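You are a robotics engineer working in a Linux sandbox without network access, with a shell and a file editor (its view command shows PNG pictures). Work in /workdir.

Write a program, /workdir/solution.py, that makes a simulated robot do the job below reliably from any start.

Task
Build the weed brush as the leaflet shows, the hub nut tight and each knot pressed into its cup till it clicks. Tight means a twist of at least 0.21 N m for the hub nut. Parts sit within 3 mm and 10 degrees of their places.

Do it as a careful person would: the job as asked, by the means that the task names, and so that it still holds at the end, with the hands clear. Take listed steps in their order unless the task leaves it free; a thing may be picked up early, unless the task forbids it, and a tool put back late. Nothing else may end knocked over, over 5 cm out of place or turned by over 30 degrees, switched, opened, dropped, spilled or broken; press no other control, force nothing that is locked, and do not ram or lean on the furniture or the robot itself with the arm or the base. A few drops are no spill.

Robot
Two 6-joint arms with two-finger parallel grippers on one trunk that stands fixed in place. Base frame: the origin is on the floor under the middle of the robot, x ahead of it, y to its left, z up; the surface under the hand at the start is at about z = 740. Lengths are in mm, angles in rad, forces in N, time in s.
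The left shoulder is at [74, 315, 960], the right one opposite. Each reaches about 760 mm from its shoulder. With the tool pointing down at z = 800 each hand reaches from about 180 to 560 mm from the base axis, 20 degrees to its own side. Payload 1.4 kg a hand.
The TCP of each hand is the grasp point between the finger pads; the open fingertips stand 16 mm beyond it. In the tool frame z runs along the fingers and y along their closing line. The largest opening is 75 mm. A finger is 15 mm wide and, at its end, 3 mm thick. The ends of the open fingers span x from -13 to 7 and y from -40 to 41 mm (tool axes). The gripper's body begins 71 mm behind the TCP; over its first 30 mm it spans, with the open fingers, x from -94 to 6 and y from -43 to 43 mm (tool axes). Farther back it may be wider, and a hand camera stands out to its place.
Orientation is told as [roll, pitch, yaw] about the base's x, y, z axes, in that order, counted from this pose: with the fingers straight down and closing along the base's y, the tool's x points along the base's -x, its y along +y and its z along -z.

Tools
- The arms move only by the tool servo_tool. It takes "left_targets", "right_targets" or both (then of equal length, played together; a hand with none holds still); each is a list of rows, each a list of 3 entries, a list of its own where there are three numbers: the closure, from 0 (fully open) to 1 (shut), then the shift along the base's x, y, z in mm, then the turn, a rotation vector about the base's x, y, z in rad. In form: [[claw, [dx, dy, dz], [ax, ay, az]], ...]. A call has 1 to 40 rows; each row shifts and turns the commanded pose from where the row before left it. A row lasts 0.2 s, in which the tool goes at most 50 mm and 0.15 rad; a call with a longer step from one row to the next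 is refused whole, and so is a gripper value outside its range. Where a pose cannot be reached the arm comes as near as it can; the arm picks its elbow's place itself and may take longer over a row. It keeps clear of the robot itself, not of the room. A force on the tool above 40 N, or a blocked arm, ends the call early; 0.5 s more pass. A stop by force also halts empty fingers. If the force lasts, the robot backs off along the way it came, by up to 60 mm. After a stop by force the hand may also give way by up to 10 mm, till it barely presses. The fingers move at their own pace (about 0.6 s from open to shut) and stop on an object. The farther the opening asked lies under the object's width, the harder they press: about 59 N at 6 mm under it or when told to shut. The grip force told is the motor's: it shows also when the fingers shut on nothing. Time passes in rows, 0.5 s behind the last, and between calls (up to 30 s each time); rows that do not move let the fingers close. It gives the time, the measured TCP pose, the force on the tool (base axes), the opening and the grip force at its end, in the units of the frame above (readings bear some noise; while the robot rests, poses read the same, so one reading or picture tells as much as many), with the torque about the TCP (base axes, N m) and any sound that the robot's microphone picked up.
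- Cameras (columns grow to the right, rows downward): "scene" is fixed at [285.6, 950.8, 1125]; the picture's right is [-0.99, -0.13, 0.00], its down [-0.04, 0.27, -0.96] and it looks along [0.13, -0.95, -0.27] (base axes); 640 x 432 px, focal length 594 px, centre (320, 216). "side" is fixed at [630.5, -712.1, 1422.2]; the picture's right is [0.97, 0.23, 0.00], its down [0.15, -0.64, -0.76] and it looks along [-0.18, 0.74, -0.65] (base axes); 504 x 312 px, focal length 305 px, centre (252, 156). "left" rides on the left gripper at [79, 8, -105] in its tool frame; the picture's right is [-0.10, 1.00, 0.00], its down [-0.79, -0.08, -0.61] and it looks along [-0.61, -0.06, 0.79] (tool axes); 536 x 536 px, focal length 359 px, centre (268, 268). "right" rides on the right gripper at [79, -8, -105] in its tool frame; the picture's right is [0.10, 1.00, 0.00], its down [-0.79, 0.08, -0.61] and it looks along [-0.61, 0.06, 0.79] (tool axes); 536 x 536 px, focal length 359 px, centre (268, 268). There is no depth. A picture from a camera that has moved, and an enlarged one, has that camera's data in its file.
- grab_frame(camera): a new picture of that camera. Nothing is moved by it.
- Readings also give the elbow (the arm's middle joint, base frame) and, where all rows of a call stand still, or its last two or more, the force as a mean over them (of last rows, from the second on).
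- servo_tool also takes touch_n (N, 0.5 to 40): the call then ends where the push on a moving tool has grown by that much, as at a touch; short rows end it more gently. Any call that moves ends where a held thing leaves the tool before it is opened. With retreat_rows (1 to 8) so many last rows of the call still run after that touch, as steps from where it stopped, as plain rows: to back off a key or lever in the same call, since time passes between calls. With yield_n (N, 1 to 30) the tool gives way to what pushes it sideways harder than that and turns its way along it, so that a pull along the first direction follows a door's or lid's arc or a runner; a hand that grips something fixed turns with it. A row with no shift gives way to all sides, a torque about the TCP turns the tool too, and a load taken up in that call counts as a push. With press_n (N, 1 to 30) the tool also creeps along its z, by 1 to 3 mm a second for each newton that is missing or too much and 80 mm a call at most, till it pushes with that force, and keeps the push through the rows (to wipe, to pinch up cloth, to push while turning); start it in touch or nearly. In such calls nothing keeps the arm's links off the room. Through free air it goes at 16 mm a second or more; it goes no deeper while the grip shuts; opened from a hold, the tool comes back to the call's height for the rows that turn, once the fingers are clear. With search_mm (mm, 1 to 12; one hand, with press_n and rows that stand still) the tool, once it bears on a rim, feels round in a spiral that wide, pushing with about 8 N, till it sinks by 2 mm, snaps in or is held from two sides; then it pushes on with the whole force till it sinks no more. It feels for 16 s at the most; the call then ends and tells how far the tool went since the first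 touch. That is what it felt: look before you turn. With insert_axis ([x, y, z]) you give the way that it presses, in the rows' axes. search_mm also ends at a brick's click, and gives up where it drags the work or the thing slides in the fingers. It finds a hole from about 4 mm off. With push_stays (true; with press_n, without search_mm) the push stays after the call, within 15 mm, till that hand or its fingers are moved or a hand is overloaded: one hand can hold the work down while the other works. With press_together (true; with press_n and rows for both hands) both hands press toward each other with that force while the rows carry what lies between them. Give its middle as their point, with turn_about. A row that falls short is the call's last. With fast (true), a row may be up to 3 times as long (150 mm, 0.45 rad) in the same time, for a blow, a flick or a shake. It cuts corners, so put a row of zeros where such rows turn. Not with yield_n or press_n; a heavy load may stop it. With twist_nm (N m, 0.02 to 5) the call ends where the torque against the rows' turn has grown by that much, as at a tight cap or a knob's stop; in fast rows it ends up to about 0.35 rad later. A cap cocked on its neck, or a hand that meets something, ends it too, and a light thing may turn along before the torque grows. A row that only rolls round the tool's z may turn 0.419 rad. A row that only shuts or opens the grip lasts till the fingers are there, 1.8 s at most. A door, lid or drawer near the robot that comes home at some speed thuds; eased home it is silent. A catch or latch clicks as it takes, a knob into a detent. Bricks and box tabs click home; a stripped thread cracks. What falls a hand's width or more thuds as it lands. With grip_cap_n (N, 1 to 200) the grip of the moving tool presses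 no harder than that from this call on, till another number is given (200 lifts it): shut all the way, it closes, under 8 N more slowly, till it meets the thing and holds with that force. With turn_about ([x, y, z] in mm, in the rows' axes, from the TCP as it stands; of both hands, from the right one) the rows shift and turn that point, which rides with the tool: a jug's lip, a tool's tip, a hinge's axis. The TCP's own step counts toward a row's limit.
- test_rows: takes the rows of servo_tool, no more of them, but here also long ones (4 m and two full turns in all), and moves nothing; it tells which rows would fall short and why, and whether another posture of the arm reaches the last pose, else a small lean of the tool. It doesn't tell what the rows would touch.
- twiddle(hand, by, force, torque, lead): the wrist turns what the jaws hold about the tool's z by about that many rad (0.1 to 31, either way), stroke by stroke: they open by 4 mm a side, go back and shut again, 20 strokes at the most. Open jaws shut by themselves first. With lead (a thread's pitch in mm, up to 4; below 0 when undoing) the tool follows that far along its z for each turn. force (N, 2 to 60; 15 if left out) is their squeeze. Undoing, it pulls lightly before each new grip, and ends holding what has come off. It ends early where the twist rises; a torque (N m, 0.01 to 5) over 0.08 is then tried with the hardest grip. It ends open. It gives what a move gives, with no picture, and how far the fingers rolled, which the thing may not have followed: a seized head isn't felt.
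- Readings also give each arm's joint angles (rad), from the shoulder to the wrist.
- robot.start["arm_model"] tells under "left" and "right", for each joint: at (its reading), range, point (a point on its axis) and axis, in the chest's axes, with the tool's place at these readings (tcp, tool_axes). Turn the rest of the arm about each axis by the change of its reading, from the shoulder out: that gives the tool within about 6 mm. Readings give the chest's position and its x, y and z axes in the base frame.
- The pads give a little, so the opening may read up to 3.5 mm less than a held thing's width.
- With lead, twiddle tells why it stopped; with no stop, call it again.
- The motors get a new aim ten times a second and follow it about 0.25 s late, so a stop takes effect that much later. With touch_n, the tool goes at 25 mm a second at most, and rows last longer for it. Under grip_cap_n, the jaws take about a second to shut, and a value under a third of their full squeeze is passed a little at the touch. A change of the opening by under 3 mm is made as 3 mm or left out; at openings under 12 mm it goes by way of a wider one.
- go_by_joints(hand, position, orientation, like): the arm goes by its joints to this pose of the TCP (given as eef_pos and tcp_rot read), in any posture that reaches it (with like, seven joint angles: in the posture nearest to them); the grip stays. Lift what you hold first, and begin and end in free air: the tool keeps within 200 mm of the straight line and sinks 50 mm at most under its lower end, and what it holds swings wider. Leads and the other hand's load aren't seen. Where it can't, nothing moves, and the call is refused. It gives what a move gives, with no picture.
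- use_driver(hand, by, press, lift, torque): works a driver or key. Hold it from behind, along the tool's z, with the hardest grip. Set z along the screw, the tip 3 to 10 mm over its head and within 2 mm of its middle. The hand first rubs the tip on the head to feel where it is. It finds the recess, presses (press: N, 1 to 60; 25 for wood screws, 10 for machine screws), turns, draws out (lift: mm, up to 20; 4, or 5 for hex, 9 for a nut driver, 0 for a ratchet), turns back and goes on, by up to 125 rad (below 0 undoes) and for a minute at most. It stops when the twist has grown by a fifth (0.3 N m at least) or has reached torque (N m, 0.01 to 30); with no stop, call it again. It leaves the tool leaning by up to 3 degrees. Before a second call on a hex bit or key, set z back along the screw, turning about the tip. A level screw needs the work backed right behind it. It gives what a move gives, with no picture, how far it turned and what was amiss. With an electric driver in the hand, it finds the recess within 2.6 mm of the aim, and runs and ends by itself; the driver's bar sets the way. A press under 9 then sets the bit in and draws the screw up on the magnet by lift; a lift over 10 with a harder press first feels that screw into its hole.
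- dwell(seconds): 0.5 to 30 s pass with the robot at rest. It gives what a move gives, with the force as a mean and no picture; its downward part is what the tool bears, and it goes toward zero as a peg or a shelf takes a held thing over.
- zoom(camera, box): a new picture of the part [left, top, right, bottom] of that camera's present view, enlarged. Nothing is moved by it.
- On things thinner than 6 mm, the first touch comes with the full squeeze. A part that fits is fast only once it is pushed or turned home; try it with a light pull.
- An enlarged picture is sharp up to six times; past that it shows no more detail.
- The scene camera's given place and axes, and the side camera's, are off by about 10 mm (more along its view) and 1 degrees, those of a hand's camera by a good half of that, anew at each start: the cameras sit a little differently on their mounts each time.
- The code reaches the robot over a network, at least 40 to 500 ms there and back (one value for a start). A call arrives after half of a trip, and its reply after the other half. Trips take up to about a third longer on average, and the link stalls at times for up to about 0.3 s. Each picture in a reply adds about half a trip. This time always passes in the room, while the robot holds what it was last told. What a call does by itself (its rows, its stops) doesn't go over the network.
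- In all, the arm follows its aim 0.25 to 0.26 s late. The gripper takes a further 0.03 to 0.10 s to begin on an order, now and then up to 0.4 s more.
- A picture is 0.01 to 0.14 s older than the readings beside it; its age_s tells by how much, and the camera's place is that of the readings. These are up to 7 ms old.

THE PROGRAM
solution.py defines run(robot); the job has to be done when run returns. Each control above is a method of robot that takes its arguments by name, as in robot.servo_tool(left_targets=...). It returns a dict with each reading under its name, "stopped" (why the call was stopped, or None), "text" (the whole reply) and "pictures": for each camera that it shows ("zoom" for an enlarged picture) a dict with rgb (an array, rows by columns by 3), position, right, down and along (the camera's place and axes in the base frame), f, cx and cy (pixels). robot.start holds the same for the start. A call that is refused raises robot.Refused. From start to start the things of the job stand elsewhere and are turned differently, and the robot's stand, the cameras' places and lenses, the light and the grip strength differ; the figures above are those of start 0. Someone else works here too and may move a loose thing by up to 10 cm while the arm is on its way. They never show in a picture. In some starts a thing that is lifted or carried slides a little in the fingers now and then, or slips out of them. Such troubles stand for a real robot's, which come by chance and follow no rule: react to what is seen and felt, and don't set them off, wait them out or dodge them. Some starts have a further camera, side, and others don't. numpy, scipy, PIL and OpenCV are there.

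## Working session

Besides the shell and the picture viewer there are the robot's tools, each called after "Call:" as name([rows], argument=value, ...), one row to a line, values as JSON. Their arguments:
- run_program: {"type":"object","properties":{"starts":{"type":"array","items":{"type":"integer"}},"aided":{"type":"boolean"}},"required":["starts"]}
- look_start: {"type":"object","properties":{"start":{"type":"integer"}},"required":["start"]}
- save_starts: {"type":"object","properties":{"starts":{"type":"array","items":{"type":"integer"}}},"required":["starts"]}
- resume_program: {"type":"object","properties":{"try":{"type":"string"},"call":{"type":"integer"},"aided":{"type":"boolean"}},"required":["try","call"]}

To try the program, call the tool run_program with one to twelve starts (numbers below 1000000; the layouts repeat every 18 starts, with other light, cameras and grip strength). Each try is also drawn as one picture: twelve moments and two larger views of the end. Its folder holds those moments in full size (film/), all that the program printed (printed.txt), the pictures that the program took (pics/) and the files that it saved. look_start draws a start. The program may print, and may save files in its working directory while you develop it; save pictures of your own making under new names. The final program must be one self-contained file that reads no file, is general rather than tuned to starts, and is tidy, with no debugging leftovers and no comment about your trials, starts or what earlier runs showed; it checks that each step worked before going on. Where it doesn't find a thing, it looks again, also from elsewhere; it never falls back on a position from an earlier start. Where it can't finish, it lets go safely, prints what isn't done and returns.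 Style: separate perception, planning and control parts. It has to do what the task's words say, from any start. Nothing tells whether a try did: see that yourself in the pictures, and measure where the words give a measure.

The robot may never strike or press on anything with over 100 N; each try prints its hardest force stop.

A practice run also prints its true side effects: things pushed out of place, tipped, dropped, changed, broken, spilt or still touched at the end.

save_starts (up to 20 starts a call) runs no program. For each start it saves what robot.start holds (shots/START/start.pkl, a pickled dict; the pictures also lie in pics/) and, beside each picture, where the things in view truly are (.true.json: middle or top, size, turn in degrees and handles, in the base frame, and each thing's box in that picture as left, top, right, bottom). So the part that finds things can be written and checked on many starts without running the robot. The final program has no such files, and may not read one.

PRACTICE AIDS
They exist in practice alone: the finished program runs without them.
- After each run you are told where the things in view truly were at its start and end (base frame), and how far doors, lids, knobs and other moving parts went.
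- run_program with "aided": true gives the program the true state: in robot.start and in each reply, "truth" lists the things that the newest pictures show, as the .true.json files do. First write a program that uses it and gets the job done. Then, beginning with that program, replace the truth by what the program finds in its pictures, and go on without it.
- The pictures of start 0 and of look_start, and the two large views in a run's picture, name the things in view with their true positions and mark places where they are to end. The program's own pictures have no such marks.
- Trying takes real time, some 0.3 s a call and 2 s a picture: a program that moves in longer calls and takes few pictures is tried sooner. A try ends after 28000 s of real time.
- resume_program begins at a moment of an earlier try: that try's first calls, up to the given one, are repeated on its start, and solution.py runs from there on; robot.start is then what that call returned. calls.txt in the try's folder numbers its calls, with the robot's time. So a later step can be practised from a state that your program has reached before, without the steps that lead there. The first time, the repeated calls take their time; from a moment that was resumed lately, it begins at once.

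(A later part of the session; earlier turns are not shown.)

```bash
cd /workdir; cat src/50_moves.py src/60_control.py
```

```text
# ---- from hand to hand ---------------------------------------------------------------

@dataclass
class Handover:
    giver: np.ndarray    # tool pose
    grip: Grip           # the taker's


def sphere_points(count):
    """Directions spread evenly over a sphere."""
    z = np.linspace(-1, 1, count + 2)[1:-1]
    return ring(np.arange(count) * 137.508)[0] * np.sqrt(1 - z ** 2)[:, None] + z[:, None] * UP


def meeting_cost(taker, giver_balls, held, tool, opening):
    """How near two hands come, and how much the giver hides the knot; all is given in the giver's tool frame."""
    balls = hand_balls(taker, opening)
    gap = min(gap_between(placed(shifted(backed(tool, taking), giving * UP), balls), giver_balls)
              for taking, giving in ((0, 0), (25, 0), (APPROACH, 0), (0, 20), (0, 50)))
    eye = carry(backed(tool, APPROACH), taker.told_mount[:3, 3])
    sight = eye + np.linspace(0, 0.85, 12)[:, None] * (held.middle - eye)
    hiding = shortfall(gap_between(np.c_[sight, np.zeros(12)], giver_balls), 12)
    return 0.02 * shortfall(gap, 20) ** 2 + 0.02 * hiding ** 2 + shortfall(tool[2, 2], 0) if gap > 8 else np.inf


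def handovers(bench, giver, taker, held, width, seat, angles, angle_costs):
    """Where one hand may present a knot and how the other may take it by a seat, the best ways first."""
    count, opening = 24, seat.width + 20
    spins = np.arange(count) * 2 * np.pi / count
    giver_balls = hand_balls(giver, width + 12)
    takings = [(grip_poses(held, seat, spin, angles[index]), angles[index], angle_costs[index])
               for index in np.flatnonzero(np.isfinite(angle_costs)) for spin in spins]
    costs = np.array([cost + meeting_cost(taker, giver_balls, held, tool, opening) for tool, _, cost in takings])
    best_spins = np.argsort(costs.reshape(-1, count), axis=1)[:, [0, 2, 5, 9]]
    chosen = [index for index in (best_spins + np.arange(0, len(costs), count)[:, None]).ravel() if np.isfinite(costs[index])]
    if not chosen:
        return
    turns = np.concatenate([aligning(held, Part("knot", -axis * held.length / 2, axis), spins) for axis in sphere_points(110)])
    places = np.array(list(itertools.product((330, 390, 450, 510), (-70, 0, 70), [BOARD_Z + 135])))
    aside = 4.0 * (bench.level(places) < BOARD_Z) + 0.5 * (np.linalg.norm(places[:, :2] - bench.disc[:2, 3], axis=1) < 130)
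    presented = np.concatenate([shifted(turns, place) for place in places])
    own = posture_cost(giver, presented) + np.repeat(aside, len(turns)) + 2 * shortfall(-presented[:, 2, 2], 0.3)
    few = np.argsort(own)[:min(np.isfinite(own).sum(), 2000)]
    taken = presented[few][:, None] @ np.array([takings[index][0] for index in chosen])
    total = own[few, None] + costs[chosen] + posture_cost(taker, taken) + 2 * shortfall(-taken[..., 2, 2], 0.3)
    offered = set()
    for row, column in zip(*np.unravel_index(np.argsort(total, None)[:min(np.isfinite(total).sum(), 1500)], total.shape)):
        if column in offered:
            continue
        giving, taking = presented[few[row]], taken[row, column]
        ways = [np.array([tool, backed(tool, APPROACH)]) for tool in (giving, taking)]
        limbs = [limb_balls(model, way, hand_balls(model, opening)) for model, way in zip((giver, taker), ways)]
        if (min(np.min(room(bench, limb)) for limb in limbs) > 12
                and all(model.slack(way).min() > 6 * DEG for model, way in zip((giver, taker), ways))
                and min(gap_between(arm_balls(giver, giving), limbs[1][0]),
                        gap_between(arm_balls(taker, taking), limbs[0][0])) > 22):
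            offered.add(column)
            yield Handover(giving, Grip(taker.hand, seat, takings[chosen[column]][1], taking, opening, total[row, column]))


# ---- through the air -----------------------------------------------------------------

def curve(corners, count):
    """A Bezier curve of joint angles."""
    share = np.linspace(0, 1, count)[:, None]
    points = [np.tile(corner, (count, 1)) for corner in corners]
    while len(points) > 1:
        points = [(1 - share) * a + share * b for a, b in zip(points, points[1:])]
    return points[0]


def ways_out(model, angles):
    """Joint readings toward which a route may first leave a pose, from the least to the most roundabout."""
    tool = model.true_tool(angles)
    shoulder, elbow = -np.eye(6)[1] * DEG, np.eye(6)[2] * DEG
    ways = [model.angles_for(aside) if model.slack(aside) > 0 else angles + lift * shoulder
            for aside, lift in ((shifted(tool, 55 * UP), 8), (shifted(tool, 110 * UP), 16), (shifted(backed(tool, 70), 50 * UP), 20))]
    return ways + [angles + 26 * shoulder, angles + 35 * shoulder + 22 * elbow]


def detours(model, start, end):
    """Corners for curves between two sets of joint readings: first the usual ones, then some by chance."""
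    outs, ins, home = ways_out(model, start), ways_out(model, end), model.angles_for(rest_pose(model))
    yield []
    for first, last, count, middle in ((0, 0, 1, 0), (1, 1, 1, 0), (1, 1, 2, 0), (2, 2, 2, 0), (1, 2, 2, 0), (2, 1, 2, 0),
                                       (3, 3, 2, 0), (1, 1, 3, 0), (4, 4, 2, 0), (1, 1, 3, 2), (2, 2, 2, 3), (4, 4, 2, 3)):
        yield [outs[first]] * count + [home] * middle + [ins[last]] * count
    random = np.random.default_rng(0)
    for _ in range(100):
        yield [random.choice(ways + [angles]) + random.normal(0, 12 * DEG, 6) for ways, angles in ((outs, start), (ins, end))
               for _ in range(2)]


def plan_route(bench, model, start, goal, balls, obstacle):
    """Joint readings on a clear way from those at the start to a tool pose, or None. obstacle is the other arm."""
    end = model.angles_for(goal)
    best, best_margin = None, -np.inf
    for count, detour in enumerate(detours(model, start, end)):
        path = curve([start] + detour + [end], 48)
        limbs = limb_balls(model, model.true_tool(path), balls)
        gaps = np.array([*gaps_to(bench, limbs), [gap_between(limb[::2], obstacle) - 10 for limb in limbs]])
        gone = np.r_[0, np.cumsum(np.linalg.norm(np.diff(limbs[..., :3], axis=0), axis=2).min(1))]
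        wanted = np.minimum(np.minimum(gaps[:, :1] + 0.15 * gone, gaps[:, -1:] + 0.15 * (gone[-1] - gone)) - 2, 16)
        margin, slack = (gaps - wanted).min(), model.linkage.slack(path)
        if (margin > best_margin and (gaps > np.minimum(wanted, 6) - 2).all()
                and slack.min() > min(slack[0], slack[-1], DEG) - DEG):
            best, best_margin = path, margin
        if best_margin > (0 if count < 12 else -8):
            break
    return best


def ways_back(bench, model, tool, balls, obstacle):
    """Poses to which a hand can draw back in a straight line, the best first."""
    back = -tool[:3, 2]
    steps = [length * unit(direction + aside) for length in (45, 25) for direction in (back, back + UP, UP)
             for aside in (np.zeros(3), *(0.5 * ring(np.arange(0, 360, 90))[0]))]
    ways = shifted(np.tile(tool, (len(steps), 6, 1, 1)), np.array(steps)[:, None] * np.linspace(0, 1, 6)[:, None])
    limbs = limb_balls(model, ways, balls)
    gaps = np.array([*gaps_to(bench, limbs), [[gap_between(limb[::2], obstacle) for limb in way] for way in limbs],
                     150 * model.slack(ways)])
    gaps = np.minimum(gaps, 15)
    score = gaps[..., -1].sum(0) + 4 * (gaps - np.minimum(gaps[..., :1], 3)).min(-1).clip(max=0).sum(0)
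    return ways[np.argsort(-score - 3 * unit(steps) @ back), -1]


# ---- the hub and the nut ---------------------------------------------------------------

def seated_hub(bench):
    return Part("hub", bench.disc[:3, 3] - HUB_DEPTH * UP, UP, corner=bench.disc[:3, 0])


def nut_at(bench, height):
    """The nut on the spindle, at a height over its seat."""
    return Part("nut", seated_hub(bench).at(15 + height), UP)


def plan_carry(bench, models, part, goal, seat):
    """The best grip by which one hand can take a part and set it down at its goal, or None."""
    def by_hexagon(model, tools, angles):
        goals = np.array([aligning(part.moved(inverse(tool)), goal, fitting_spins(part)) for tool in tools])
        return placing_costs(bench, model, goals, seat.width, 40).min(1) + ((angles - 15 * DEG) / (25 * DEG)) ** 2

    grips = []
    for model in models.values():
        onward = by_lean(lean_costs(bench, model, goal, seat)) if part.corner is None else functools.partial(by_hexagon, model)
        grips += ways_to_pick(bench, model, part, seat, LEANS, onward)
    return min(grips, key=lambda grip: grip.cost, default=None)


def plan_shift(bench, models, part, seat):
    """The best grip by which a hand can take an upright part at all, or None."""
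    grips = [grip for model in models.values() for grip in ways_to_pick(bench, model, part, seat, np.r_[-LEANS[4::-1], LEANS])]
    return min(grips, key=lambda grip: grip.cost, default=None)


def longest_stroke(bench, model, tools):
    """The longest run of usable poses among some that go once round the nut, clockwise."""
    angles = model.rough_angles(tools)
    usable = np.isfinite(placing_costs(bench, model, tools, NUT_HEAD.width + 6, 5)) & (model.slack(tools) > 6 * DEG)
    usable &= (angles[:, 2] > 45 * DEG) & (abs(angles[:, 4]) < 50 * DEG)
    order = np.roll(np.arange(len(tools)), -usable.argmin())
    runs = [list(run) for good, run in itertools.groupby(order, usable.__getitem__) if good]
    return tools[max(runs, key=len, default=[])]


STROKE_STEP = 3 * DEG
CLOCKWISE = -STROKE_STEP * np.arange(120)


def plan_strokes(bench, models):
    """The hand that turns the nut farthest in one stroke, and its poses along that stroke at the nut's seat."""
    strokes = [(name, longest_stroke(bench, model, grip_poses(nut_at(bench, 0), NUT_HEAD, CLOCKWISE, lean)), lean)
               for name, model in models.items() for lean in LEANS[:9]]
    return max(strokes, key=lambda stroke: len(stroke[1]) - 0.4 * stroke[2] / DEG)[:2]


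def places_to_lay(bench, part):
    """Resting poses that are free for a part that has to be put down, the roomiest first."""
    spots = level_spots(bench, 30.0)
    spots = spots[(spots[:, 2] >= BOARD_Z) & (np.linalg.norm(spots - bench.disc[:3, 3], axis=1) > DISC_RADIUS + 35)]
    spots = spots[np.ptp(bench.level(spots[:, None] + 36 * ring(np.arange(0, 360, 45))[0]), axis=1) < 1]
    if part.shape == "knot":
        holes = bench.marks[len(CUPS):] - RACK_THICKNESS * UP
        feet = np.r_[holes, np.repeat(spots, 8, axis=0)]
        axes = np.r_[np.tile(UP, (len(holes), 1)), np.tile(ring(np.arange(0, 360, 45))[0], (len(spots), 1))]
        feet = feet - 30 * axes * [1, 1, 0]
    else:
        feet, axes = spots, np.tile(UP, (len(spots), 1))
    places = [replace(part, foot=foot, axis=axis, corner=None) for foot, axis in zip(*settled(bench, part.shape, feet, axes))]
    spare = np.array([bench.others(place.at(np.linspace(0, part.length, 4)), reach=45).min() for place in places])
    return [places[index] for index in np.argsort(-spare, kind="stable") if spare[index] > 30]


def plan_laying(bench, model, held, width):
    """The best tool pose for putting a held part down on a free spot, or None."""
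    held = replace(held, corner=None)
    best, least = None, np.inf
    for count, place in enumerate(places_to_lay(bench, held)):
        tools = shifted(aligning(held, place, fitting_spins(held)), 2 * UP)
        costs = placing_costs(bench, model, tools, width, 35) + 0.01 * count + 0.01 * shortfall(place.foot[0], 360)
        if costs.min() < least:
            best, least = tools[costs.argmin()], costs.min()
        if least < 0.01 * count:
            break
    return best


def watching_pose(bench, model, point, limb, other_eye):
    """A pose from which a hand sees a point past the other arm, and from another side than that arm's camera; or None."""
    best, least = None, np.inf
    for roll, distance, lean, tip in itertools.product((0, 50, -50), (290, 350), range(5, 50, 10), (0, 14, -14, 28, -28)):
        if roll and best is not None:
            break
        tool = aimed_pose(model, point, distance, lean * DEG, roll * DEG, tip * DEG)
        sight = unit(carry(tool, model.mount[:3, 3]) - point)
        line = point + np.outer(np.arange(20, 220, 10), sight)
        free = min(bench.others(line).min(), gap_between(np.c_[line, np.zeros(len(line))], limb))
        own = limb_balls(model, tool, hand_balls(model, FULL_OPENING))
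        gap = min(gap_between(own, limb), 2 * min(room(bench, own)) + 20)
        cost = (0.3 * posture_cost(model, tool) + 8 * (unit(sight[:2]) @ unit((other_eye - point)[:2])) ** 2
                + ((sight[2] - 0.7) / 0.2) ** 2 + 0.04 * shortfall(free, 14) ** 2 + 0.002 * shortfall(gap, 70) ** 2)
        if gap > 35 and cost < least:
            best, least = tool, cost
    return best

# ======================================================================================
# Control: moving the hands and taking pictures
# ======================================================================================

STILL = [0.0, 0.0, 0.0]
ROW_TIME = 0.2
FRICTION_LAG = np.array([0.17, 0.33, 0.21, 0.15, 0.03, 0.18]) * DEG
STIFFNESS = np.array([80.0, 80.0, 80.0, 14.0, 10.0, 10.0])     # of the joints, in N m a rad


class Trouble(Exception):
    """A step that did not work out."""


class Rig:
    """The robot, its latest readings and its two hands."""

    def __init__(self, robot):
        self.robot, self.reply = robot, robot.start
        self.hands = {name: Hand(self, name) for name in HANDS}

    def servo(self, rows, **options):
        """Plays rows, given by hand name, in as many calls as they need; tells why they were stopped, if they were."""
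        length = max(len(part) for part in rows.values())
        for first in range(0, length, 40):
            targets = {name + "_targets": (part + [[part[-1][0], STILL, STILL]] * (length - len(part)))[first:first + 40]
                       for name, part in rows.items()}
            try:
                self.reply = self.robot.servo_tool(**targets, **options)
            except self.robot.Refused as refusal:
                raise Trouble(f"a move was refused: {refusal}") from refusal
            for name, hand in self.hands.items():
                hand.model.note(told_tool(self.reply, name))
            if "out of reach" in self.reply["text"]:
                return "it cannot go as far"
            if self.reply["stopped"]:
                return self.reply["stopped"]
        return None


class Hand:
    """One arm, commanded in true poses, and what it holds."""

    def __init__(self, rig, name):
        self.rig, self.name = rig, name
        self.model = ArmModel(name, rig.reply)
        self.finder = View(rig.reply["pictures"][name], self.model, FULL_OPENING)
        self.closure = 0.0
        self.lag = np.zeros(6)
        self.strain = np.zeros(6)    # by which the joints' aims lie beyond what the hand bears on
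        self.held = None     # a part, in the tool frame
        self.seat = None
        self.lost = None     # the part that last left the fingers, where it did so

    def reading(self, key):
        return self.rig.reply[f"{self.name}_{key}"]

    @property
    def angles(self):
        return self.model.angles_at(told_tool(self.rig.reply, self.name))

    @property
    def tool(self):
        return self.model.true_tool(self.angles)

    @property
    def opening(self):
        return self.reading("grip_width")

    @property
    def part(self):
        """The held part in the base frame."""
        return self.held.moved(self.tool)

    @property
    def balls(self):
        own = hand_balls(self.model, max(self.opening, FULL_OPENING * (1 - self.closure)))
        return np.r_[part_balls(self.held), own] if self.held else own

    @property
    def limb(self):
        return limb_balls(self.model, self.tool, self.balls)

    def off(self, goal):
        """How far the TCP is from a pose."""
        return np.linalg.norm(goal[:3, 3] - self.tool[:3, 3])

    # ---- moves

    def play(self, rows, may_stop=None, **options):
        """Plays rows and checks that nothing went amiss; tells whether they were stopped for a reason that may be."""
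        stopped = self.rig.servo({self.name: rows}, **options)
        if self.held and self.held.shape == "knot" and "snap" in self.rig.reply["text"]:
            self.held.fitted = True
        if self.held and not self.held.fitted and self.opening < self.seat.width - 10:
            self.lost, self.held = self.part, None
            raise Trouble(f"the {self.lost.name} slipped out of the {self.name} hand")
        if stopped and not (may_stop and may_stop in stopped):
            raise Trouble(f"the {self.name} hand was stopped: {stopped}")
        return bool(stopped)

    def still(self, count):
        return [[self.closure, STILL, STILL]] * count

    def led(self, path):
        """A path with each joint aimed ahead by as much as friction makes it trail."""
        lags = [self.lag]
        for step in np.diff(path, axis=0):
            lags.append(np.clip(lags[-1] + step, -FRICTION_LAG, FRICTION_LAG))
        self.lag = lags[-1]
        return path + lags

    def rows(self, path, speed=1.0):
        """Eased rows along a fine path of joint readings that begins where the arm is."""
        linkage = self.model.linkage
        poses = linkage.forward(path)
        shifts = np.linalg.norm(np.diff(poses[:, :3, 3], axis=0), axis=1)
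        effort = np.max([shifts / 42, turn_between(poses[1:], poses[:-1]) / 0.135,
                         np.abs(np.diff(path, axis=0)).max(1) / (9 * DEG)], axis=0)
        effort = np.r_[0, np.cumsum(effort / speed + 1e-6)]
        for count in itertools.count(int(np.ceil(effort[-1]))):
            pace = np.minimum(np.minimum(0.5 * (1 + np.arange(count)), 0.3 * (count - np.arange(count))), 1)
            if pace.sum() >= effort[-1]:
                break
        stops = np.r_[0, np.cumsum(pace)] * effort[-1] / pace.sum()
        poses = linkage.forward(self.led(np.stack([np.interp(stops, effort, joint) for joint in path.T], 1)))
        return self.rows_through(poses)

    def rows_through(self, poses):
        return [[self.closure, (b[:3, 3] - a[:3, 3]).tolist(), turn_vector(b[:3, :3] @ a[:3, :3].T).tolist()]
                for a, b in zip(poses, poses[1:])]

    def may_pass(self, *goals):
        """Whether the robot would let the hand go through true poses."""
        path = [self.angles, *(self.model.angles_for(goal) for goal in goals)]
        rows = self.rows_through(self.model.linkage.forward(np.array(path)))
        return "short" not in self.rig.robot.test_rows(**{self.name + "_targets": rows})["text"]

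    def strain_for(self, path, push):
        """By how much the joints' aims must lie beyond readings for the held part's foot to push straight down."""
        step = 1e-3
        tools = self.model.linkage.forward(path[:, None] + self.model.offset + step * np.eye(7, 6))
        heights = tools[..., 2, :] @ np.r_[self.held.foot, 1]
        return push * (heights[:, 6:] - heights[:, :6]) / step / 1000 / STIFFNESS

    def follow(self, path, speed=1.0, rest=0, push=None, **options):
        """Moves along a path of joint readings: through the air, or with a push on what the held part meets."""
        aims = path + self.strain_for(path, push) if push else path
        aims = np.r_[np.linspace(self.angles + self.strain, aims[0], 12), aims]
        self.strain = np.zeros(6)
        stopped = self.play(self.rows(aims, speed) + self.still(rest), **options)
        if push is not None and not stopped:
            self.strain = aims[-1] - self.angles
        return stopped

    def bear(self, tool, push, speed=0.3):
        """Aims at a pose, and beyond it by as much as makes the held part push down with a force."""
        self.follow(self.model.angles_for(tool[None]), speed, rest=2, push=push, may_stop="blocked")

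    def swing_path(self, *goals):
        """Joint readings along straight runs in joint space through true poses."""
        corners = [self.angles] + [self.model.angles_for(goal) for goal in goals]
        return np.concatenate([np.linspace(a, b, 25) for a, b in zip(corners, corners[1:])])

    def swing(self, *goals, **options):
        return self.follow(self.swing_path(*goals), **options)

    def trace(self, tools, **options):
        """Moves along closely spaced true poses that begin about where the tool is."""
        path = self.model.angles_for(tools)
        return self.follow(path + (self.angles - path[0]) * np.linspace(1, 0, len(path))[:, None], **options)

    def line(self, *goals, **options):
        """Moves the TCP along straight lines through true poses."""
        corners = [self.tool, *goals]
        return self.trace(np.concatenate([poses_between(a, b, 25) for a, b in zip(corners, corners[1:])]), **options)

    # ---- the fingers

    def set_opening(self, width):
        """The opening that the next rows ask for."""
        self.closure = float(np.clip(1 - width / FULL_OPENING, 0, 1))

    def grip(self, width):
        self.set_opening(width)
        self.play(self.still(2))

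    def take(self, part, seat):
        """Shuts the fingers on a part; tells whether they hold it by that seat."""
        self.grip(0)
        if not -4 < self.opening - seat.width < 1.5:
            return False
        self.held, self.seat = between_pads(part.moved(inverse(self.tool)), seat), seat
        return True

    def release(self, spare=10):
        """Takes any push off and opens the fingers; gives the part where they leave it."""
        if self.strain.any():
            self.follow(self.angles[None], speed=0.4, rest=1)
        part, self.held = self.part, None
        self.grip(self.seat.width + spare)
        return part

    # ---- the camera

    def look(self):
        picture = self.rig.robot.grab_frame(camera=self.name)["pictures"][self.name]
        return View(picture, self.model, self.opening)

    def look_closely(self, points, margin):
        """An enlarged picture that holds points, with a margin in mm round them."""
        view = self.finder
        view.place(self.tool @ self.model.mount)
        points = np.reshape(points, (-1, 3))
        pixels = view.project(points)
        spare = margin * max(view.scale_at(point) for point in points)
        half = np.clip(np.ptp(pixels, axis=0).max() / 2 + spare, view.size[0] / 12, view.size[0] / 2)
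        middle = np.clip((pixels.min(0) + pixels.max(0)) / 2, half, view.size - half)
        box = [int(round(edge)) for edge in np.r_[middle - half, middle + half]]
        return View(self.rig.robot.zoom(camera=self.name, box=box)["pictures"]["zoom"], self.model, self.opening)
```

```bash
cd /workdir; cat src/70_scout.py
```

```text
# ======================================================================================
# The job, first half: getting to know the arms and the bench
# ======================================================================================

class Scout:
    """Moves the hands about the bench and keeps the list of what lies on it."""

    def __init__(self, robot):
        self.rig = Rig(robot)
        self.hands = self.rig.hands
        self.models = {name: hand.model for name, hand in self.hands.items()}
        self.bench = None
        self.surveys = 0

    def partner(self, hand):
        return self.hands[other_hand(hand.name)]

    def draw_back(self, hand):
        """Takes a hand out of a tight place: a held part straight up if that can be, else the roomiest way."""
        obstacle, tool = self.partner(hand).limb, hand.tool
        if min(*room(self.bench, hand.limb), gap_between(hand.limb, obstacle), 150 * hand.model.slack(tool)) > 12:
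            return
        ways = list(ways_back(self.bench, hand.model, tool, hand.balls, obstacle)[:8])
        if hand.held:
            ways.insert(0, shifted(tool, max(25, BOARD_Z + SPINDLE_TOP + 8 - hand.part.foot[2]) * UP))
        for way in ways:
            if hand.model.slack(way) > -3 * DEG and hand.may_pass(way):
                hand.line(way, speed=0.5)
                return

    def move(self, hand, goal, rest=0):
        """Takes a hand to a pose on a way that is clear of the bench and of the other arm."""
        for _ in range(3):
            path = plan_route(self.bench, hand.model, hand.angles, goal, hand.balls, self.partner(hand).limb)
            if path is not None:
                hand.follow(path, rest=rest)
                return
            self.draw_back(hand)
        raise Trouble(f"the {hand.name} hand finds no clear way")

    def send_home(self, hand):
        home = rest_pose(hand.model)
        if hand.off(home) > 30:
            self.move(hand, home)

    def reach(self, hand, goal, rest=0):
        """Takes a hand to a pose after the other has made room."""
        self.send_home(self.partner(hand))
        self.move(hand, goal, rest)

    # ---- calibration

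    def seek_disc(self, hand):
        """Looks along the bench, from high up, until the disc shows."""
        for x, y in itertools.product((480, 400, 580), (0, 150, -150)):
            spot = np.array([x, y, BOARD_Z])
            poses = [aimed_pose(hand.model, spot, 430, lean * DEG) for lean in range(5, 50, 5)]
            reachable = [tool for tool in poses if hand.model.slack(tool) > 5 * DEG]
            if reachable:
                hand.swing(reachable[0], rest=2)
                view = hand.look()
                found = find_disc(view, spot)
                if found:
                    return view, found[0]
        raise Trouble("the disc is not to be seen")

    def prepare(self):
        """Learns from the disc, the racks and the fingers where the hands truly are, then finds the parts."""
        self.rig.servo({name: hand.rows(hand.swing_path(rest_pose(hand.model))) for name, hand in self.hands.items()})
        views, mounts = [], {}
        for name, hand in self.hands.items():
            view, disc = self.seek_disc(hand)
            own = [view]
            for tool in calibration_poses(hand.model, disc[:3, 3]):
                hand.swing(tool, rest=2)
                own.append(hand.look())
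            hand.swing(shifted(hand.tool, 50 * UP), rest_pose(hand.model))
            hand.model.mount = mounts[name] = fit_mount(own)
            views += own
        views = [view for view in views if place_by_disc(view, disc)]
        for name in HANDS:
            if sum(view.model.hand == name for view in views) < 4:
                raise Trouble(f"the {name} camera does not show the disc well enough")
        board = face_board(views[::2], disc)
        sightings = list(filter(None, (sight_board(view, board) for view in views)))
        board = calibrate(self.models, mounts, sightings, board)
        views = self.sweep(board)
        for view in views:
            align_with_racks(view, board)
            sightings += filter(None, [sight_board(view, board, reach=5)])
        self.bench = Bench(calibrate(self.models, mounts, sightings, board))
        for view in views:
            view.place()
        review(self.bench, views, level_spots(self.bench, 3.0))

    # ---- looking for parts

    def sweep(self, board):
        """Overlapping pictures of the whole board, each time from other places."""
        offset, distance, roll = [((0, 0), 280, 0), ((35, 45), 265, 35), ((-25, -40), 265, -35)][self.surveys % 3]
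        self.surveys += 1
        views = []
        for name, hand in self.hands.items():
            for spot in survey_spots(name, board, offset):
                tool = viewing_pose(hand.model, spot, distance, roll * DEG)
                if tool is not None:
                    hand.swing(tool, rest=3)
                    views.append(hand.look_closely(spot, 125))
            hand.swing(rest_pose(hand.model))
        return views

    def survey(self):
        for hand in self.hands.values():
            hand.set_opening(FULL_OPENING)
            self.send_home(hand)
        review(self.bench, self.sweep(self.bench.board), level_spots(self.bench, 3.0))

    def look_about(self, point):
        """Brings the list up to date round a point where a part went missing."""
        hand = self.hands["left" if point[1] > 0 else "right"]
        hand.set_opening(FULL_OPENING)
        views = []
        for shift, roll in (([30, 45], 30), ([30, -45], -30), ([-55, 0], 0)):
            spot = np.r_[point[:2] + shift, BOARD_Z]
            tool = viewing_pose(hand.model, spot, 280, roll * DEG)
            if tool is not None:
                self.reach(hand, tool, rest=3)
                views.append(hand.look_closely(spot, 125))
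        review(self.bench, views, spots_near(self.bench, point, 135))

    def check_disc(self):
        """Looks at the disc from above and notes how it now lies."""
        middle = self.bench.disc[:3, 3]
        for roll, hand in itertools.product((0, 40), self.hands.values()):
            tool = viewing_pose(hand.model, middle, 280, roll * DEG)
            if tool is None:
                continue
            hand.set_opening(FULL_OPENING)
            self.reach(hand, tool, rest=4)
            view = hand.look_closely(middle, 135)
            turned = copy.copy(self.bench)
            turned.move_disc(disc_turn(view, self.bench))
            motion = disc_motion(view, turned, [], 7)
            if motion is not None:
                self.bench.move_disc(motion @ turned.disc @ inverse(self.bench.disc))
                return

    def loose(self, shape, colour=""):
        """The listed parts of a kind that are yet to be fitted; knots of unknown colour come in where others lack."""
        parts = [part for part in self.bench.listed(shape) if not part.fitted]
        return [part for part in parts if part.colour == colour] or [part for part in parts if not part.colour]

    def find(self, shape, colour=""):
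        """The loose parts of a kind; looks anew if none is listed."""
        if not self.loose(shape, colour):
            self.survey()
        if not self.loose(shape, colour):
            raise Trouble(f"no loose {colour} {shape} is to be seen")
        return self.loose(shape, colour)
```

```bash
cd /workdir; cat src/80_job.py; cat dev/devtools.py
```

```text
# ======================================================================================
# The job: picking up, handing over and setting down
# ======================================================================================

class Handler(Scout):
    """Moves parts from the bench to their places, and tidies up after a mishap."""

    def __init__(self, robot):
        super().__init__(robot)
        self.missed = []         # where parts went missing

    def inspect(self, hand, part, grip):
        """Goes before a grip and looks at the part from close by; gives the grip as it must now be."""
        start = backed(grip.tool, APPROACH)
        hand.set_opening(grip.seat.width + 22)
        stands = [start]
        if part.shape != "knot" or part.failures:
            stands.insert(0, side_glance(self.bench, hand.model, start, part.middle, hand.balls))
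        views, listed = [], replace(part)
        for stand in (stand for stand in stands if stand is not None):
            self.reach(hand, stand, rest=4)
            views.append(hand.look_closely(part.middle, 70))
        review(self.bench, views, spots_near(self.bench, listed.middle, 45))
        if part not in self.bench.parts:
            self.missed.append(listed.middle)
            raise Trouble(f"the {listed.name} is no longer where it was")
        if part.colour != listed.colour:
            raise Trouble(f"a closer look shows a {part.name}")
        grip = renewed_grip(self.bench, hand.model, part, grip)
        if grip is None:
            raise Trouble(f"the {part.name} cannot be taken as planned")
        return grip

    def slide_round(self, hand, tool):
        """Slides the open fingers to a grip; the last steps are short, so that they end well."""
        hand.line(backed(tool, 45), backed(tool, 28), speed=0.5)
        hand.line(backed(tool, 18), speed=0.25)
        hand.line(tool, speed=0.25)
        if hand.off(tool) > 2:
            hand.line(tool)

    def close_in(self, hand, part, grip):
        """Shuts the fingers round a part; backs away if they do not get it."""
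        hand.set_opening(grip.opening)
        self.slide_round(hand, grip.tool)
        if hand.off(grip.tool) > 4 or not hand.take(part, grip.seat):
            hand.grip(grip.opening)
            hand.line(backed(grip.tool, APPROACH), speed=0.6)
            return False
        return True

    def pick(self, part, grip):
        """Takes a part from the bench; gives the hand that holds it."""
        hand = self.hands[grip.hand]
        try:
            if not self.close_in(hand, part, self.inspect(hand, part, grip)):
                raise Trouble(f"the {hand.name} hand did not get hold of the {part.name}")
        except Trouble:
            part.failures, part.tried = part.failures + 1, (*part.tried, grip.tool)
            raise
        self.bench.parts.remove(part)
        hand.line(shifted(hand.tool, 17 * UP), speed=0.4)
        return hand

    def sight_held(self, holder, views):
        """Corrects a held part's pose by pictures from the hands."""
        guess, hiding = holder.part, gripper_bodies(holder.tool, holder.opening, 2)
        cues = [Cues(view, guess.middle).behind([] if view.model is holder.model else hiding) for view in views]
        fit, clearness = seen_in_hand(guess, holder.seat.height, cues)
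        if clearness > 0.3:
            holder.held = fit.moved(inverse(holder.tool))

    def hand_over(self, giver, seat, leans):
        """The other hand takes a held knot by a seat; leans are the costs of its leans for a grip by the head."""
        taker = self.partner(giver)
        angles = LEANS if seat is HEAD else SIDE_ON[seat][::4]
        costs = leans if seat is HEAD else abs(np.cos(angles))
        plans = handovers(self.bench, giver.model, taker.model, giver.held, giver.opening, seat, angles, costs)
        for plan in itertools.islice(plans, 6):
            self.reach(giver, plan.giver)
            if taker.may_pass(*(backed(plan.grip.tool, distance) for distance in (APPROACH, 30, 0, -5))):
                break
        else:
            raise Trouble("the hands find no way to meet")
        taker.set_opening(plan.grip.opening)
        self.move(taker, backed(plan.grip.tool, APPROACH), rest=4)
        for _ in range(2):
            self.sight_held(giver, [taker.look_closely(giver.part.surface(61), 15)])
            tools = grip_poses(giver.part, seat, np.arange(360) * DEG, plan.grip.angle)
            if self.close_in(taker, giver.part, replace(plan.grip, tool=tools[turn_between(tools, plan.grip.tool).argmin()])):
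                giver.release(12)
                giver.line(backed(giver.tool, APPROACH))
                return taker
        raise Trouble(f"the {taker.name} hand did not get hold of the {giver.held.name}")

    def placing(self, hand, goal, hover, near=None):
        tool = best_placing(self.bench, hand.model, hand.held, goal, hand.opening, hover, near)
        if tool is None:
            raise Trouble(f"the {hand.name} hand cannot bring the {hand.held.name} to its place")
        return tool

    def post_watcher(self, hand, point):
        """Sets the other hand where its camera sees a point from another side."""
        watcher = self.partner(hand)
        tool = watching_pose(self.bench, watcher.model, point, hand.limb, carry(hand.tool, hand.model.mount[:3, 3]))
        if tool is None:
            raise Trouble(f"the {watcher.name} hand finds no place to watch from")
        watcher.set_opening(FULL_OPENING)
        self.move(watcher, tool, rest=4)

    def aim(self, hand, goal):
        """Looks at the held part and the disc from two sides; gives the goal as the pictures show it."""
        points = [hand.part.foot, hand.part.at(goal.length), goal.at(CUP_DEPTH)]
        own, other = (viewer.look_closely(points, 30 if goal.shape == "knot" else 65) for viewer in (hand, self.partner(hand)))
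        hiding = [hand.part.surface(61), *gripper_bodies(hand.tool, hand.opening, 2)]
        motion = disc_motion(own, self.bench, hiding, 7)
        if motion is not None:
            self.bench.move_disc(motion)
            goal = goal.moved(motion)
        motion = disc_motion(other, self.bench, hiding, 7)
        if motion is not None:
            other.place(inverse(motion) @ other.camera)
        self.sight_held(hand, [own, other])
        return goal

    def height_over(self, hand, goal):
        return hand.part.foot[2] - goal.foot[2]

    def enter(self, hand, goal, depth, hover):
        """Lowers the held part into its place, which it enters at a depth over its goal; gives the goal and its tool pose."""
        self.reach(hand, shifted(self.placing(hand, goal, hover), hover * UP))
        self.post_watcher(hand, goal.at(depth + 8))
        for twist in (0, 0, 0, 4, -4, 8, -8, 0):
            goal = self.aim(hand, goal)
            twisted = goal.moved(nudged(np.eye(4), np.r_[twist * DEG * UP, 0, 0, 0], goal.foot))
            tool = self.placing(hand, twisted, hover, hand.tool)
            if turn_between(tool, hand.tool) > 9 * DEG:
                self.move(hand, shifted(tool, hover * UP), rest=4)
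                continue
            hand.line(shifted(tool, (hover - 9) * UP), speed=0.25, rest=1)
            hand.bear(shifted(tool, (depth - 6) * UP), 0, speed=0.15)
            if self.height_over(hand, goal) > depth - 3:
                hand.bear(shifted(tool, (depth - 3) * UP), 3, speed=0.15)
            if self.height_over(hand, goal) < depth - 3:
                return goal, tool
            hand.line(shifted(hand.tool, 4 * UP), shifted(tool, hover * UP), speed=0.3, rest=3)
        raise Trouble(f"the {hand.held.name} does not go into its place")

    def let_go(self, hand, place=None):
        """Opens the fingers and backs away; a place is where the part is known to be."""
        part = hand.release()
        self.bench.parts.append(replace(part, foot=place.foot, axis=place.axis) if place else part)
        hand.line(backed(hand.tool, 45), speed=0.6, may_stop="as far")

    # ---- after a mishap

    def lay_down(self, hand):
        """Puts a held part on a free spot of the board."""
        tool = plan_laying(self.bench, hand.model, hand.held, hand.opening)
        if tool is None:
            raise Trouble(f"there is no free spot for the {hand.held.name}")
        hand.held = replace(hand.held, failures=hand.held.failures + 1, tried=())
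        self.reach(hand, shifted(tool, 35 * UP))
        hand.line(shifted(tool, 14 * UP), speed=0.4)
        hand.bear(shifted(tool, -5 * UP), 0, speed=0.2)
        self.let_go(hand)

    def tidy_up(self):
        """Gets both hands empty and clear, and looks for the parts that went missing."""
        hands = sorted(self.hands.values(), key=lambda hand: hand.held is not None)
        if hands[0].held:
            hands[0].release()
        for hand in hands:
            if hand.held and hand.held.fitted:
                self.let_go(hand)
            if hand.lost:
                self.missed.append(hand.lost.middle)
                hand.lost = None
                hand.grip(hand.seat.width + 10)
            self.draw_back(hand)
        if hands[1].held:
            self.lay_down(hands[1])
        while self.missed:
            self.look_about(self.missed.pop())


# ======================================================================================
# The job: the steps of the leaflet
# ======================================================================================

FULL_THREAD = 2 * np.pi * THREAD_LENGTH / THREAD_PITCH
TIGHT = 0.21             # N m
AWKWARD = 14.0           # the cost of a grip from which on a part is rather moved to a better spot first


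class Job(Handler):
    def __init__(self, robot):
        super().__init__(robot)
        self.nut_turn = 0.0

    def carry_to(self, goal, seat, depth, hover):
        """Takes the hub or the nut to the spindle."""
        if any(part.fitted for part in self.bench.listed(goal.shape)):
            return
        part = self.find(goal.shape)[0]
        grip = plan_carry(self.bench, self.models, part, goal, seat)
        if grip is None or grip.cost > AWKWARD:
            shift = plan_shift(self.bench, self.models, part, seat)
            if shift and (grip is None or shift.cost < grip.cost - AWKWARD / 2):
                self.lay_down(self.pick(part, shift))
                part = self.find(goal.shape)[0]
                grip = plan_carry(self.bench, self.models, part, goal, seat)
        if grip is None:
            raise Trouble(f"no hand can bring the {part.name} to its place")
        hand = self.pick(part, grip)
        goal, tool = self.enter(hand, goal, depth, hover)
        hand.bear(tool, 4)
        felt = self.height_over(hand, goal)
        self.aim(hand, goal)
        if felt > 3 or self.height_over(hand, goal) > 5:
            raise Trouble(f"the {part.name} is not down in its place")
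        hand.held.fitted = True
        self.let_go(hand, goal)

    def fit_hub(self):
        self.carry_to(seated_hub(self.bench), HUB_RIM, HEXAGON_HEIGHT, 47)

    def set_nut(self):
        self.carry_to(nut_at(self.bench, THREAD_LENGTH), NUT_HEAD, NUT_DEPTH, 27)

    def regrip_nut(self, hand, stroke):
        """Takes the nut anew at the beginning of a stroke; gives the stroke at the nut's present height."""
        height = np.clip(THREAD_LENGTH * (1 - self.nut_turn / FULL_THREAD), 0, THREAD_LENGTH)
        stroke = shifted(stroke, height * UP)
        if hand.held:
            self.bench.parts.append(hand.release(16))
            hand.trace(stroke[max(turn_between(stroke, hand.tool).argmin(), 1)::-1])
        else:
            hand.set_opening(NUT_HEAD.width + 16)
            self.reach(hand, backed(stroke[0], APPROACH))
            self.slide_round(hand, stroke[0])
        nut, = self.bench.listed("nut")
        nut.foot, nut.axis = nut_at(self.bench, height).foot, UP
        taken = hand.take(nut, NUT_HEAD)
        if taken or hand.opening < NUT_HEAD.width - 8:
            self.bench.parts.remove(nut)
        if not taken:
            hand.grip(NUT_HEAD.width + 16)
            raise Trouble("the fingers miss the nut")
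        return stroke

    def turn_nut(self, hand, stroke, sense):
        """One stroke, clockwise for a sense of 1; tells whether the twist cut it short.

        A light push lets the thread take; a firmer one near the seat keeps the disc from turning along.
        """
        stroke = self.regrip_nut(hand, stroke[::sense])
        share = self.nut_turn / FULL_THREAD
        push = None if sense < 0 or 0.15 < share < 0.85 else 2 if share < 0.5 else 6
        if push:
            hand.bear(hand.tool, push, speed=0.6)
        stopped = hand.trace(stroke, push=push, twist_nm=0.15 if sense > 0 else 0.6, may_stop="torque")
        self.nut_turn += sense * STROKE_STEP * turn_between(stroke, hand.tool).argmin()
        return stopped

    def pull_tight(self, hand, stroke):
        """Aims the seated nut ever again a little beyond where it stands; gives the twist that it has borne twice."""
        self.regrip_nut(hand, stroke)
        start, foot = hand.tool, hand.part.foot
        hand.bear(start, 8, speed=0.6)
        twists = [0.0, 0.0]
        while len(twists) < 12 and sorted(twists)[-2] < TIGHT + 0.14:
            angle = turn_vector(hand.tool[:3, :3] @ start[:3, :3].T)[2] - 5 * DEG
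            hand.follow(hand.model.angles_for(nudged(start, np.r_[angle * UP, 0, 0, 0], foot)[None]), rest=3, push=8)
            twists.append(hand.reading("moment")[2])
        return sorted(twists)[-2]

    def tighten_nut(self):
        self.set_nut()
        name, stroke = plan_strokes(self.bench, self.models)
        hand, stops = self.hands[name], 0
        if len(stroke) < 20:
            raise Trouble("no hand can turn the nut")
        while self.nut_turn < 1.6 * FULL_THREAD and stops < 3:
            stops = stops + 1 if self.turn_nut(hand, stroke, 1) else 0
            if stops and self.nut_turn > 0.7 * FULL_THREAD and self.pull_tight(hand, stroke) > TIGHT + 0.07:
                self.let_go(hand, nut_at(self.bench, 0))
                return
        if stops and self.nut_turn > 0.7 * FULL_THREAD:
            raise Trouble("the nut does not get tight")
        for _ in range(int(self.nut_turn / (STROKE_STEP * len(stroke))) + 2 if stops else 0):
            self.turn_nut(hand, stroke, -1)
        self.nut_turn = 0.0
        raise Trouble("the nut runs askew" if stops else "the nut does not take the thread")

    def press_home(self, hand, goal, tool):
        """Pushes a knot that stands in its cup ever harder till it clicks; a light pull tells if a click went unheard."""
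        for push in (5, 17, 20, 23, 26):
            hand.bear(shifted(tool, UP), push, speed=0.5)
            if hand.held.fitted:
                break
        else:
            hand.bear(tool, -4)
            if self.height_over(hand, goal) > 6:
                raise Trouble(f"the {hand.held.name} does not click")
            hand.held.fitted = True
        self.let_go(hand, goal)

    def fit_knot(self, colour, number):
        """Brings the count of pressed-in knots of a colour up to a number."""
        cups = self.bench.free_cups(colour)
        if CUP_COLOURS.count(colour) - len(cups) >= number:
            return
        errand = next_errand(self.bench, self.models, self.find("knot", colour), cups)
        if errand is None:
            raise Trouble(f"no hand can bring a {colour} knot to a cup")
        holder = self.pick(errand.knot, errand.grip)
        for seat in errand.passes:
            holder = self.hand_over(holder, seat, errand.leans)
        self.press_home(holder, *self.enter(holder, seated_knot(self.bench, errand.cup), CUP_DEPTH, 29))

    def steps(self):
        """What is to be done, in the leaflet's order."""
        return [("put the drive hub on", self.fit_hub), ("put the hub nut on", self.set_nut),
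                ("tighten the hub nut", self.tighten_nut),
                ("look at the disc", self.check_disc)] + [
            (f"press in {colour} knot {number}", functools.partial(self.fit_knot, colour, number))
            for colour in COLOURS for number in range(1, 7)]

    def persist(self, step):
        """Tries a step till it works, tidying up and looking anew in between; tells whether it did."""
        for attempt in range(9):
            try:
                self.tidy_up()
                if attempt:
                    self.check_disc()
                if attempt % 3 == 2:
                    self.survey()
                step()
                return True
            except Trouble as trouble:
                print(f"Trouble: {trouble}.")
        return False

    def leave(self):
        """Puts down what is held and takes the hands away."""
        self.missed.clear()
        for action in (self.tidy_up, *(functools.partial(self.send_home, hand) for hand in self.hands.values())):
            try:
                action()
            except Trouble as trouble:
                print(f"Trouble: {trouble}.")


def run(robot):
    job = Job(robot)
    try:
        job.prepare()
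    except Trouble as trouble:
        print(f"Nothing is done: {trouble}.")
        return
    steps = job.steps()
    while steps and job.persist(steps[0][1]):
        del steps[0]
    job.leave()
    print("Not done: " + ", ".join(name for name, _ in steps) + "." if steps else "The weed brush is built.")
import resource,sys,pickle,time,os,glob,traceback
os.environ.setdefault('OMP_NUM_THREADS','1'); os.environ.setdefault('OPENBLAS_NUM_THREADS','1')
sys.path.insert(0,'/workdir'); sys.path.insert(0,'/workdir/dev')
import numpy as np, cv2
import lib
from lib import *
np.set_printoptions(precision=2,suppress=True,linewidth=220,legacy='1.25')
class Recorder:
    "wraps the robot; logs calls compactly to out.txt"
    def __init__(s,robot,n=0): s.r=robot; s.start=robot.start; s.Refused=robot.Refused; s.n=n; s.truth=None; s.t=0
    def __getattr__(s,name):
        def f(**k):
            s.n+=1; r=getattr(s.r,name)(**k)
            if r.get('truth'): s.truth=r['truth']['things'] if isinstance(r['truth'],dict) else r['truth']
            with open('calls.pkl','ab') as o: pickle.dump((s.n,name,k,{a:b for a,b in r.items() if a not in('pictures','text','arm_model')}),o)
            if name in('zoom','grab_frame'): print(f"    #{s.n} {name} {k['camera']}")
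            elif 'time_s' in r:
                s.t=r['time_s']; hs=[h for h in HANDS if h+'_targets' in k or k.get('hand')==h]
                extra=[l for l in r['text'].split('\n') if l and l!=r['stopped'] and not l.startswith(('stops so far','left_','right_','chest','time_s','left joints','right joints'))]
                o={a:b for a,b in k.items() if not a.endswith('targets') and a!='insert_axis'}
                print(f"    #{s.n} t={r['time_s']}",name if name!='servo_tool' else '',*[f"{h[0]}[{len(k.get(h+'_targets',[]))}] p={r[h+'_eef_pos']} F={r[h+'_wrist_force']} Mz={r[h+'_moment'][2]} w={r[h+'_grip_width']}" for h in hs],o or '',r['stopped'] or '',extra or '',flush=True)
            return r
        return f
def begin(robot,n=0):
    sys.stdout=open('out.txt','w',buffering=1); return Recorder(robot,n)
def save_job(job):
    R=job.rig.robot; job.rig.robot=None
    pickle.dump(job,open(f'job_{R.n}.pkl','wb')); job.rig.robot=R; print(f'SAVED job_{R.n} t={R.t} cpu={time.process_time():.0f} rss={resource.getrusage(0).ru_maxrss//1024} clock={time.strftime("%H:%M")}')
def load_job(robot,path):
    job=pickle.load(open('/workdir/runs/'+path+'.pkl','rb')); R=begin(robot,int(path.split('_')[-1])); job.rig.robot=R
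    if 'left_eef_pos' in robot.start: job.rig.reply=robot.start
    for h in job.hands.values():
        if not hasattr(h,'strain'): h.strain=np.zeros(6)
        if not hasattr(h.model,'backlash'): h.model.heading,h.model.backlash=h.model.linkage.solve(told_tool(job.rig.reply,h.name))[0],0.0
    return job,R
def job_from_survey(robot,s):
    S=pickle.load(open(glob.glob(f'/workdir/runs/0[12][90]_start{s}/state.pkl')[0],'rb')); R=begin(robot,77); R.start=S['start']; job=Job(R); job.rig.reply=robot.start
    job.models=S['models']
    for n,h in job.hands.items(): h.model=h.finder.model=job.models[n]
    job.bench=Bench(S['disc']); job.surveys=1; review(job.bench,S['views'],level_spots(job.bench,3.0)); return job,R
OFF=np.array([.8,0,.4])
def versus(R,p):
    "a part against the truth of the newest picture"
    L=[t for t in R.truth or [] if t['name'].endswith(p.shape)]
    txt=f"{p.name} {p.middle} ax={p.axis} tilt={np.degrees(np.arccos(np.clip(p.axis[2],-1,1))):.1f}"
    if p.corner is not None: txt+=f" corner={np.degrees(np.arctan2(p.corner[1],p.corner[0]))%60:.1f}"
    if L:
        t=min(L,key=lambda t:np.linalg.norm(t['centre']-p.middle)); e=p.middle-OFF-t['centre']
        if np.linalg.norm(e)<25: txt+=f" | ERR {e.round(1)} tilt={t.get('tilt')} yaw={t.get('yaw')} {t['name']}"
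    return txt
def instrument(R):
    def wrap(cls,name,after=None,before=None):
        f=getattr(cls,name)
        def g(*a,**k):
            if before: before(*a,**k)
            r=f(*a,**k)
            if after: after(r,*a,**k)
            return r
        setattr(cls,name,g)
    wrap(Handler,'inspect',before=lambda j,h,p,g:print('PICK',h.name,p.name,p.middle,p.axis,'seat',g.seat.height,'angle',round(g.angle/DEG),'open',g.opening,'cost',round(g.cost,1)),
         after=lambda r,j,h,p,g:print('  seen',versus(R,p),'q',round(p.clearness,2),'open',r.opening,'cost',round(r.cost,1)))
    wrap(Hand,'take',after=lambda r,h,p,s:print('  take',r,h.opening,'part in tool',p.moved(inverse(h.tool)).at(s.height),p.moved(inverse(h.tool)).axis))
    wrap(lib,'seen_in_hand',after=lambda r,g,*a:print('  inhand q',round(r[1],2),'dfoot',r[0].foot-g.foot,'dtop',r[0].at(g.length)-g.at(g.length),versus(R,r[0])))
    wrap(lib,'disc_motion',after=lambda r,v,b,*a:print('  disc',None if r is None else (carry(r,b.disc[:3,3])[:2].round(1),round(np.degrees(np.arctan2((r@b.disc)[1,0],(r@b.disc)[0,0])),2)),[(t['centre'],t.get('yaw')) for t in R.truth or [] if 'disc' in t['name']]))
    wrap(lib,'disc_turn',after=lambda r,v,b:(print('  DISC_TURN',round(np.degrees(np.arctan2(r[1,0],r[0,0])))),pickle.dump((v,b),open(f'disc_{R.n}.pkl','wb'))))
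    wrap(Handler,'lay_down',before=lambda j,h:print('LAY',h.name,h.held.name))
    wrap(Hand,'may_pass',after=lambda r,*a:r or print('  REFUSED WAY'))
    wrap(Job,'pull_tight',after=lambda r,j,*a:print('TIGHT',r,round(j.nut_turn/DEG)))
    wrap(Handler,'height_over',after=lambda r,j,h,g:print('  height',round(r,1),'foot off',(h.part.foot-g.foot)[:2],'axis',h.part.axis))
    wrap(Handler,'enter',before=lambda j,h,g,*a,**k:print('ENTER',h.name,g.foot,'lean',round(np.degrees(np.arccos(-h.held.axis[2])))))
    wrap(Handler,'hand_over',before=lambda j,h,s,l:print('PASS from',h.name,'to seat',s.height))
    wrap(Hand,'line',after=lambda r,h,*g,**k:print('      off',(h.tool[:3,3]-g[-1][:3,3]).round(1),round(turn_between(h.tool,g[-1])/DEG,1),'elbow',round(h.angles[2]/DEG)))
def scene_zoom(robot,p,half,pic,cam='scene'):
    C=told_camera(pic); x=(np.array(p)-C[:3,3])@C[:3,:3]; u=x[:2]/x[2]*pic['f']+[pic['cx'],pic['cy']]; s=half*pic['f']/x[2]
    H,W=pic['rgb'].shape[:2]; u=np.clip(u,[s*1.48,s],[W-s*1.48,H-s])
    return robot.zoom(camera=cam,box=[int(u[0]-s*1.48),int(u[1]-s),int(u[0]+s*1.48),int(u[1]+s)])
def load_pic(path):
    import json; from PIL import Image
    j=json.load(open(path[:-4]+'.json')); j['rgb']=np.array(Image.open(path).convert('RGB')); return j
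def rectify(v,c,half,step): return sample(v.rgb,v.project(level_grid(c,half,step)))[::-1]
def calls_of(run):
    out=[]
    with open(f'/workdir/runs/{run}/calls.pkl','rb') as f:
        try:
            while True: out.append(pickle.load(f))
        except EOFError: return out

DISCS=True
def go_on(job,R,first=0,last=99):
    "runs the job's steps, saving after each"
    steps=job.steps()
    for k in range(first,min(last,len(steps))):
        print('=====',k,steps[k][0]); ok=job.persist(steps[k][1]); job.step=k+1
        if not ok: print('GAVE UP'); break
        if k in (6,12,18,21) and DISCS: job.check_disc()
        save_job(job)
    job.leave(); print('END t=',R.t,'free',[job.bench.free_cups(c) for c in COLOURS])
def start_number(): return int(os.getcwd().split('start')[-1].split('/')[0])

class Enough(Exception): pass
def limit_troubles(n):
    "ends the try after n troubles"
    count=[0]; f=Trouble.__init__
    def init(self,*a):
        f(self,*a); count[0]+=1; print('!!!',*a,[x.name for x in traceback.extract_stack()[-9:-1] if x.name!='g'])
        if count[0]>n: raise Enough()
    Trouble.__init__=init
def whole(robot,last=99,troubles=8,resume=None):
    try:
        if resume: job,R=load_job(robot,resume)
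        else: R=begin(robot); job=Job(R)
        instrument(R); limit_troubles(troubles)
        if not resume: job.prepare(); job.step=0; print('FOUND',[(c,len(job.loose('knot',c))) for c in COLOURS],len(job.bench.parts)); save_job(job)
        go_on(job,R,job.step,last)
    except Exception: traceback.print_exc(file=sys.stdout)
```

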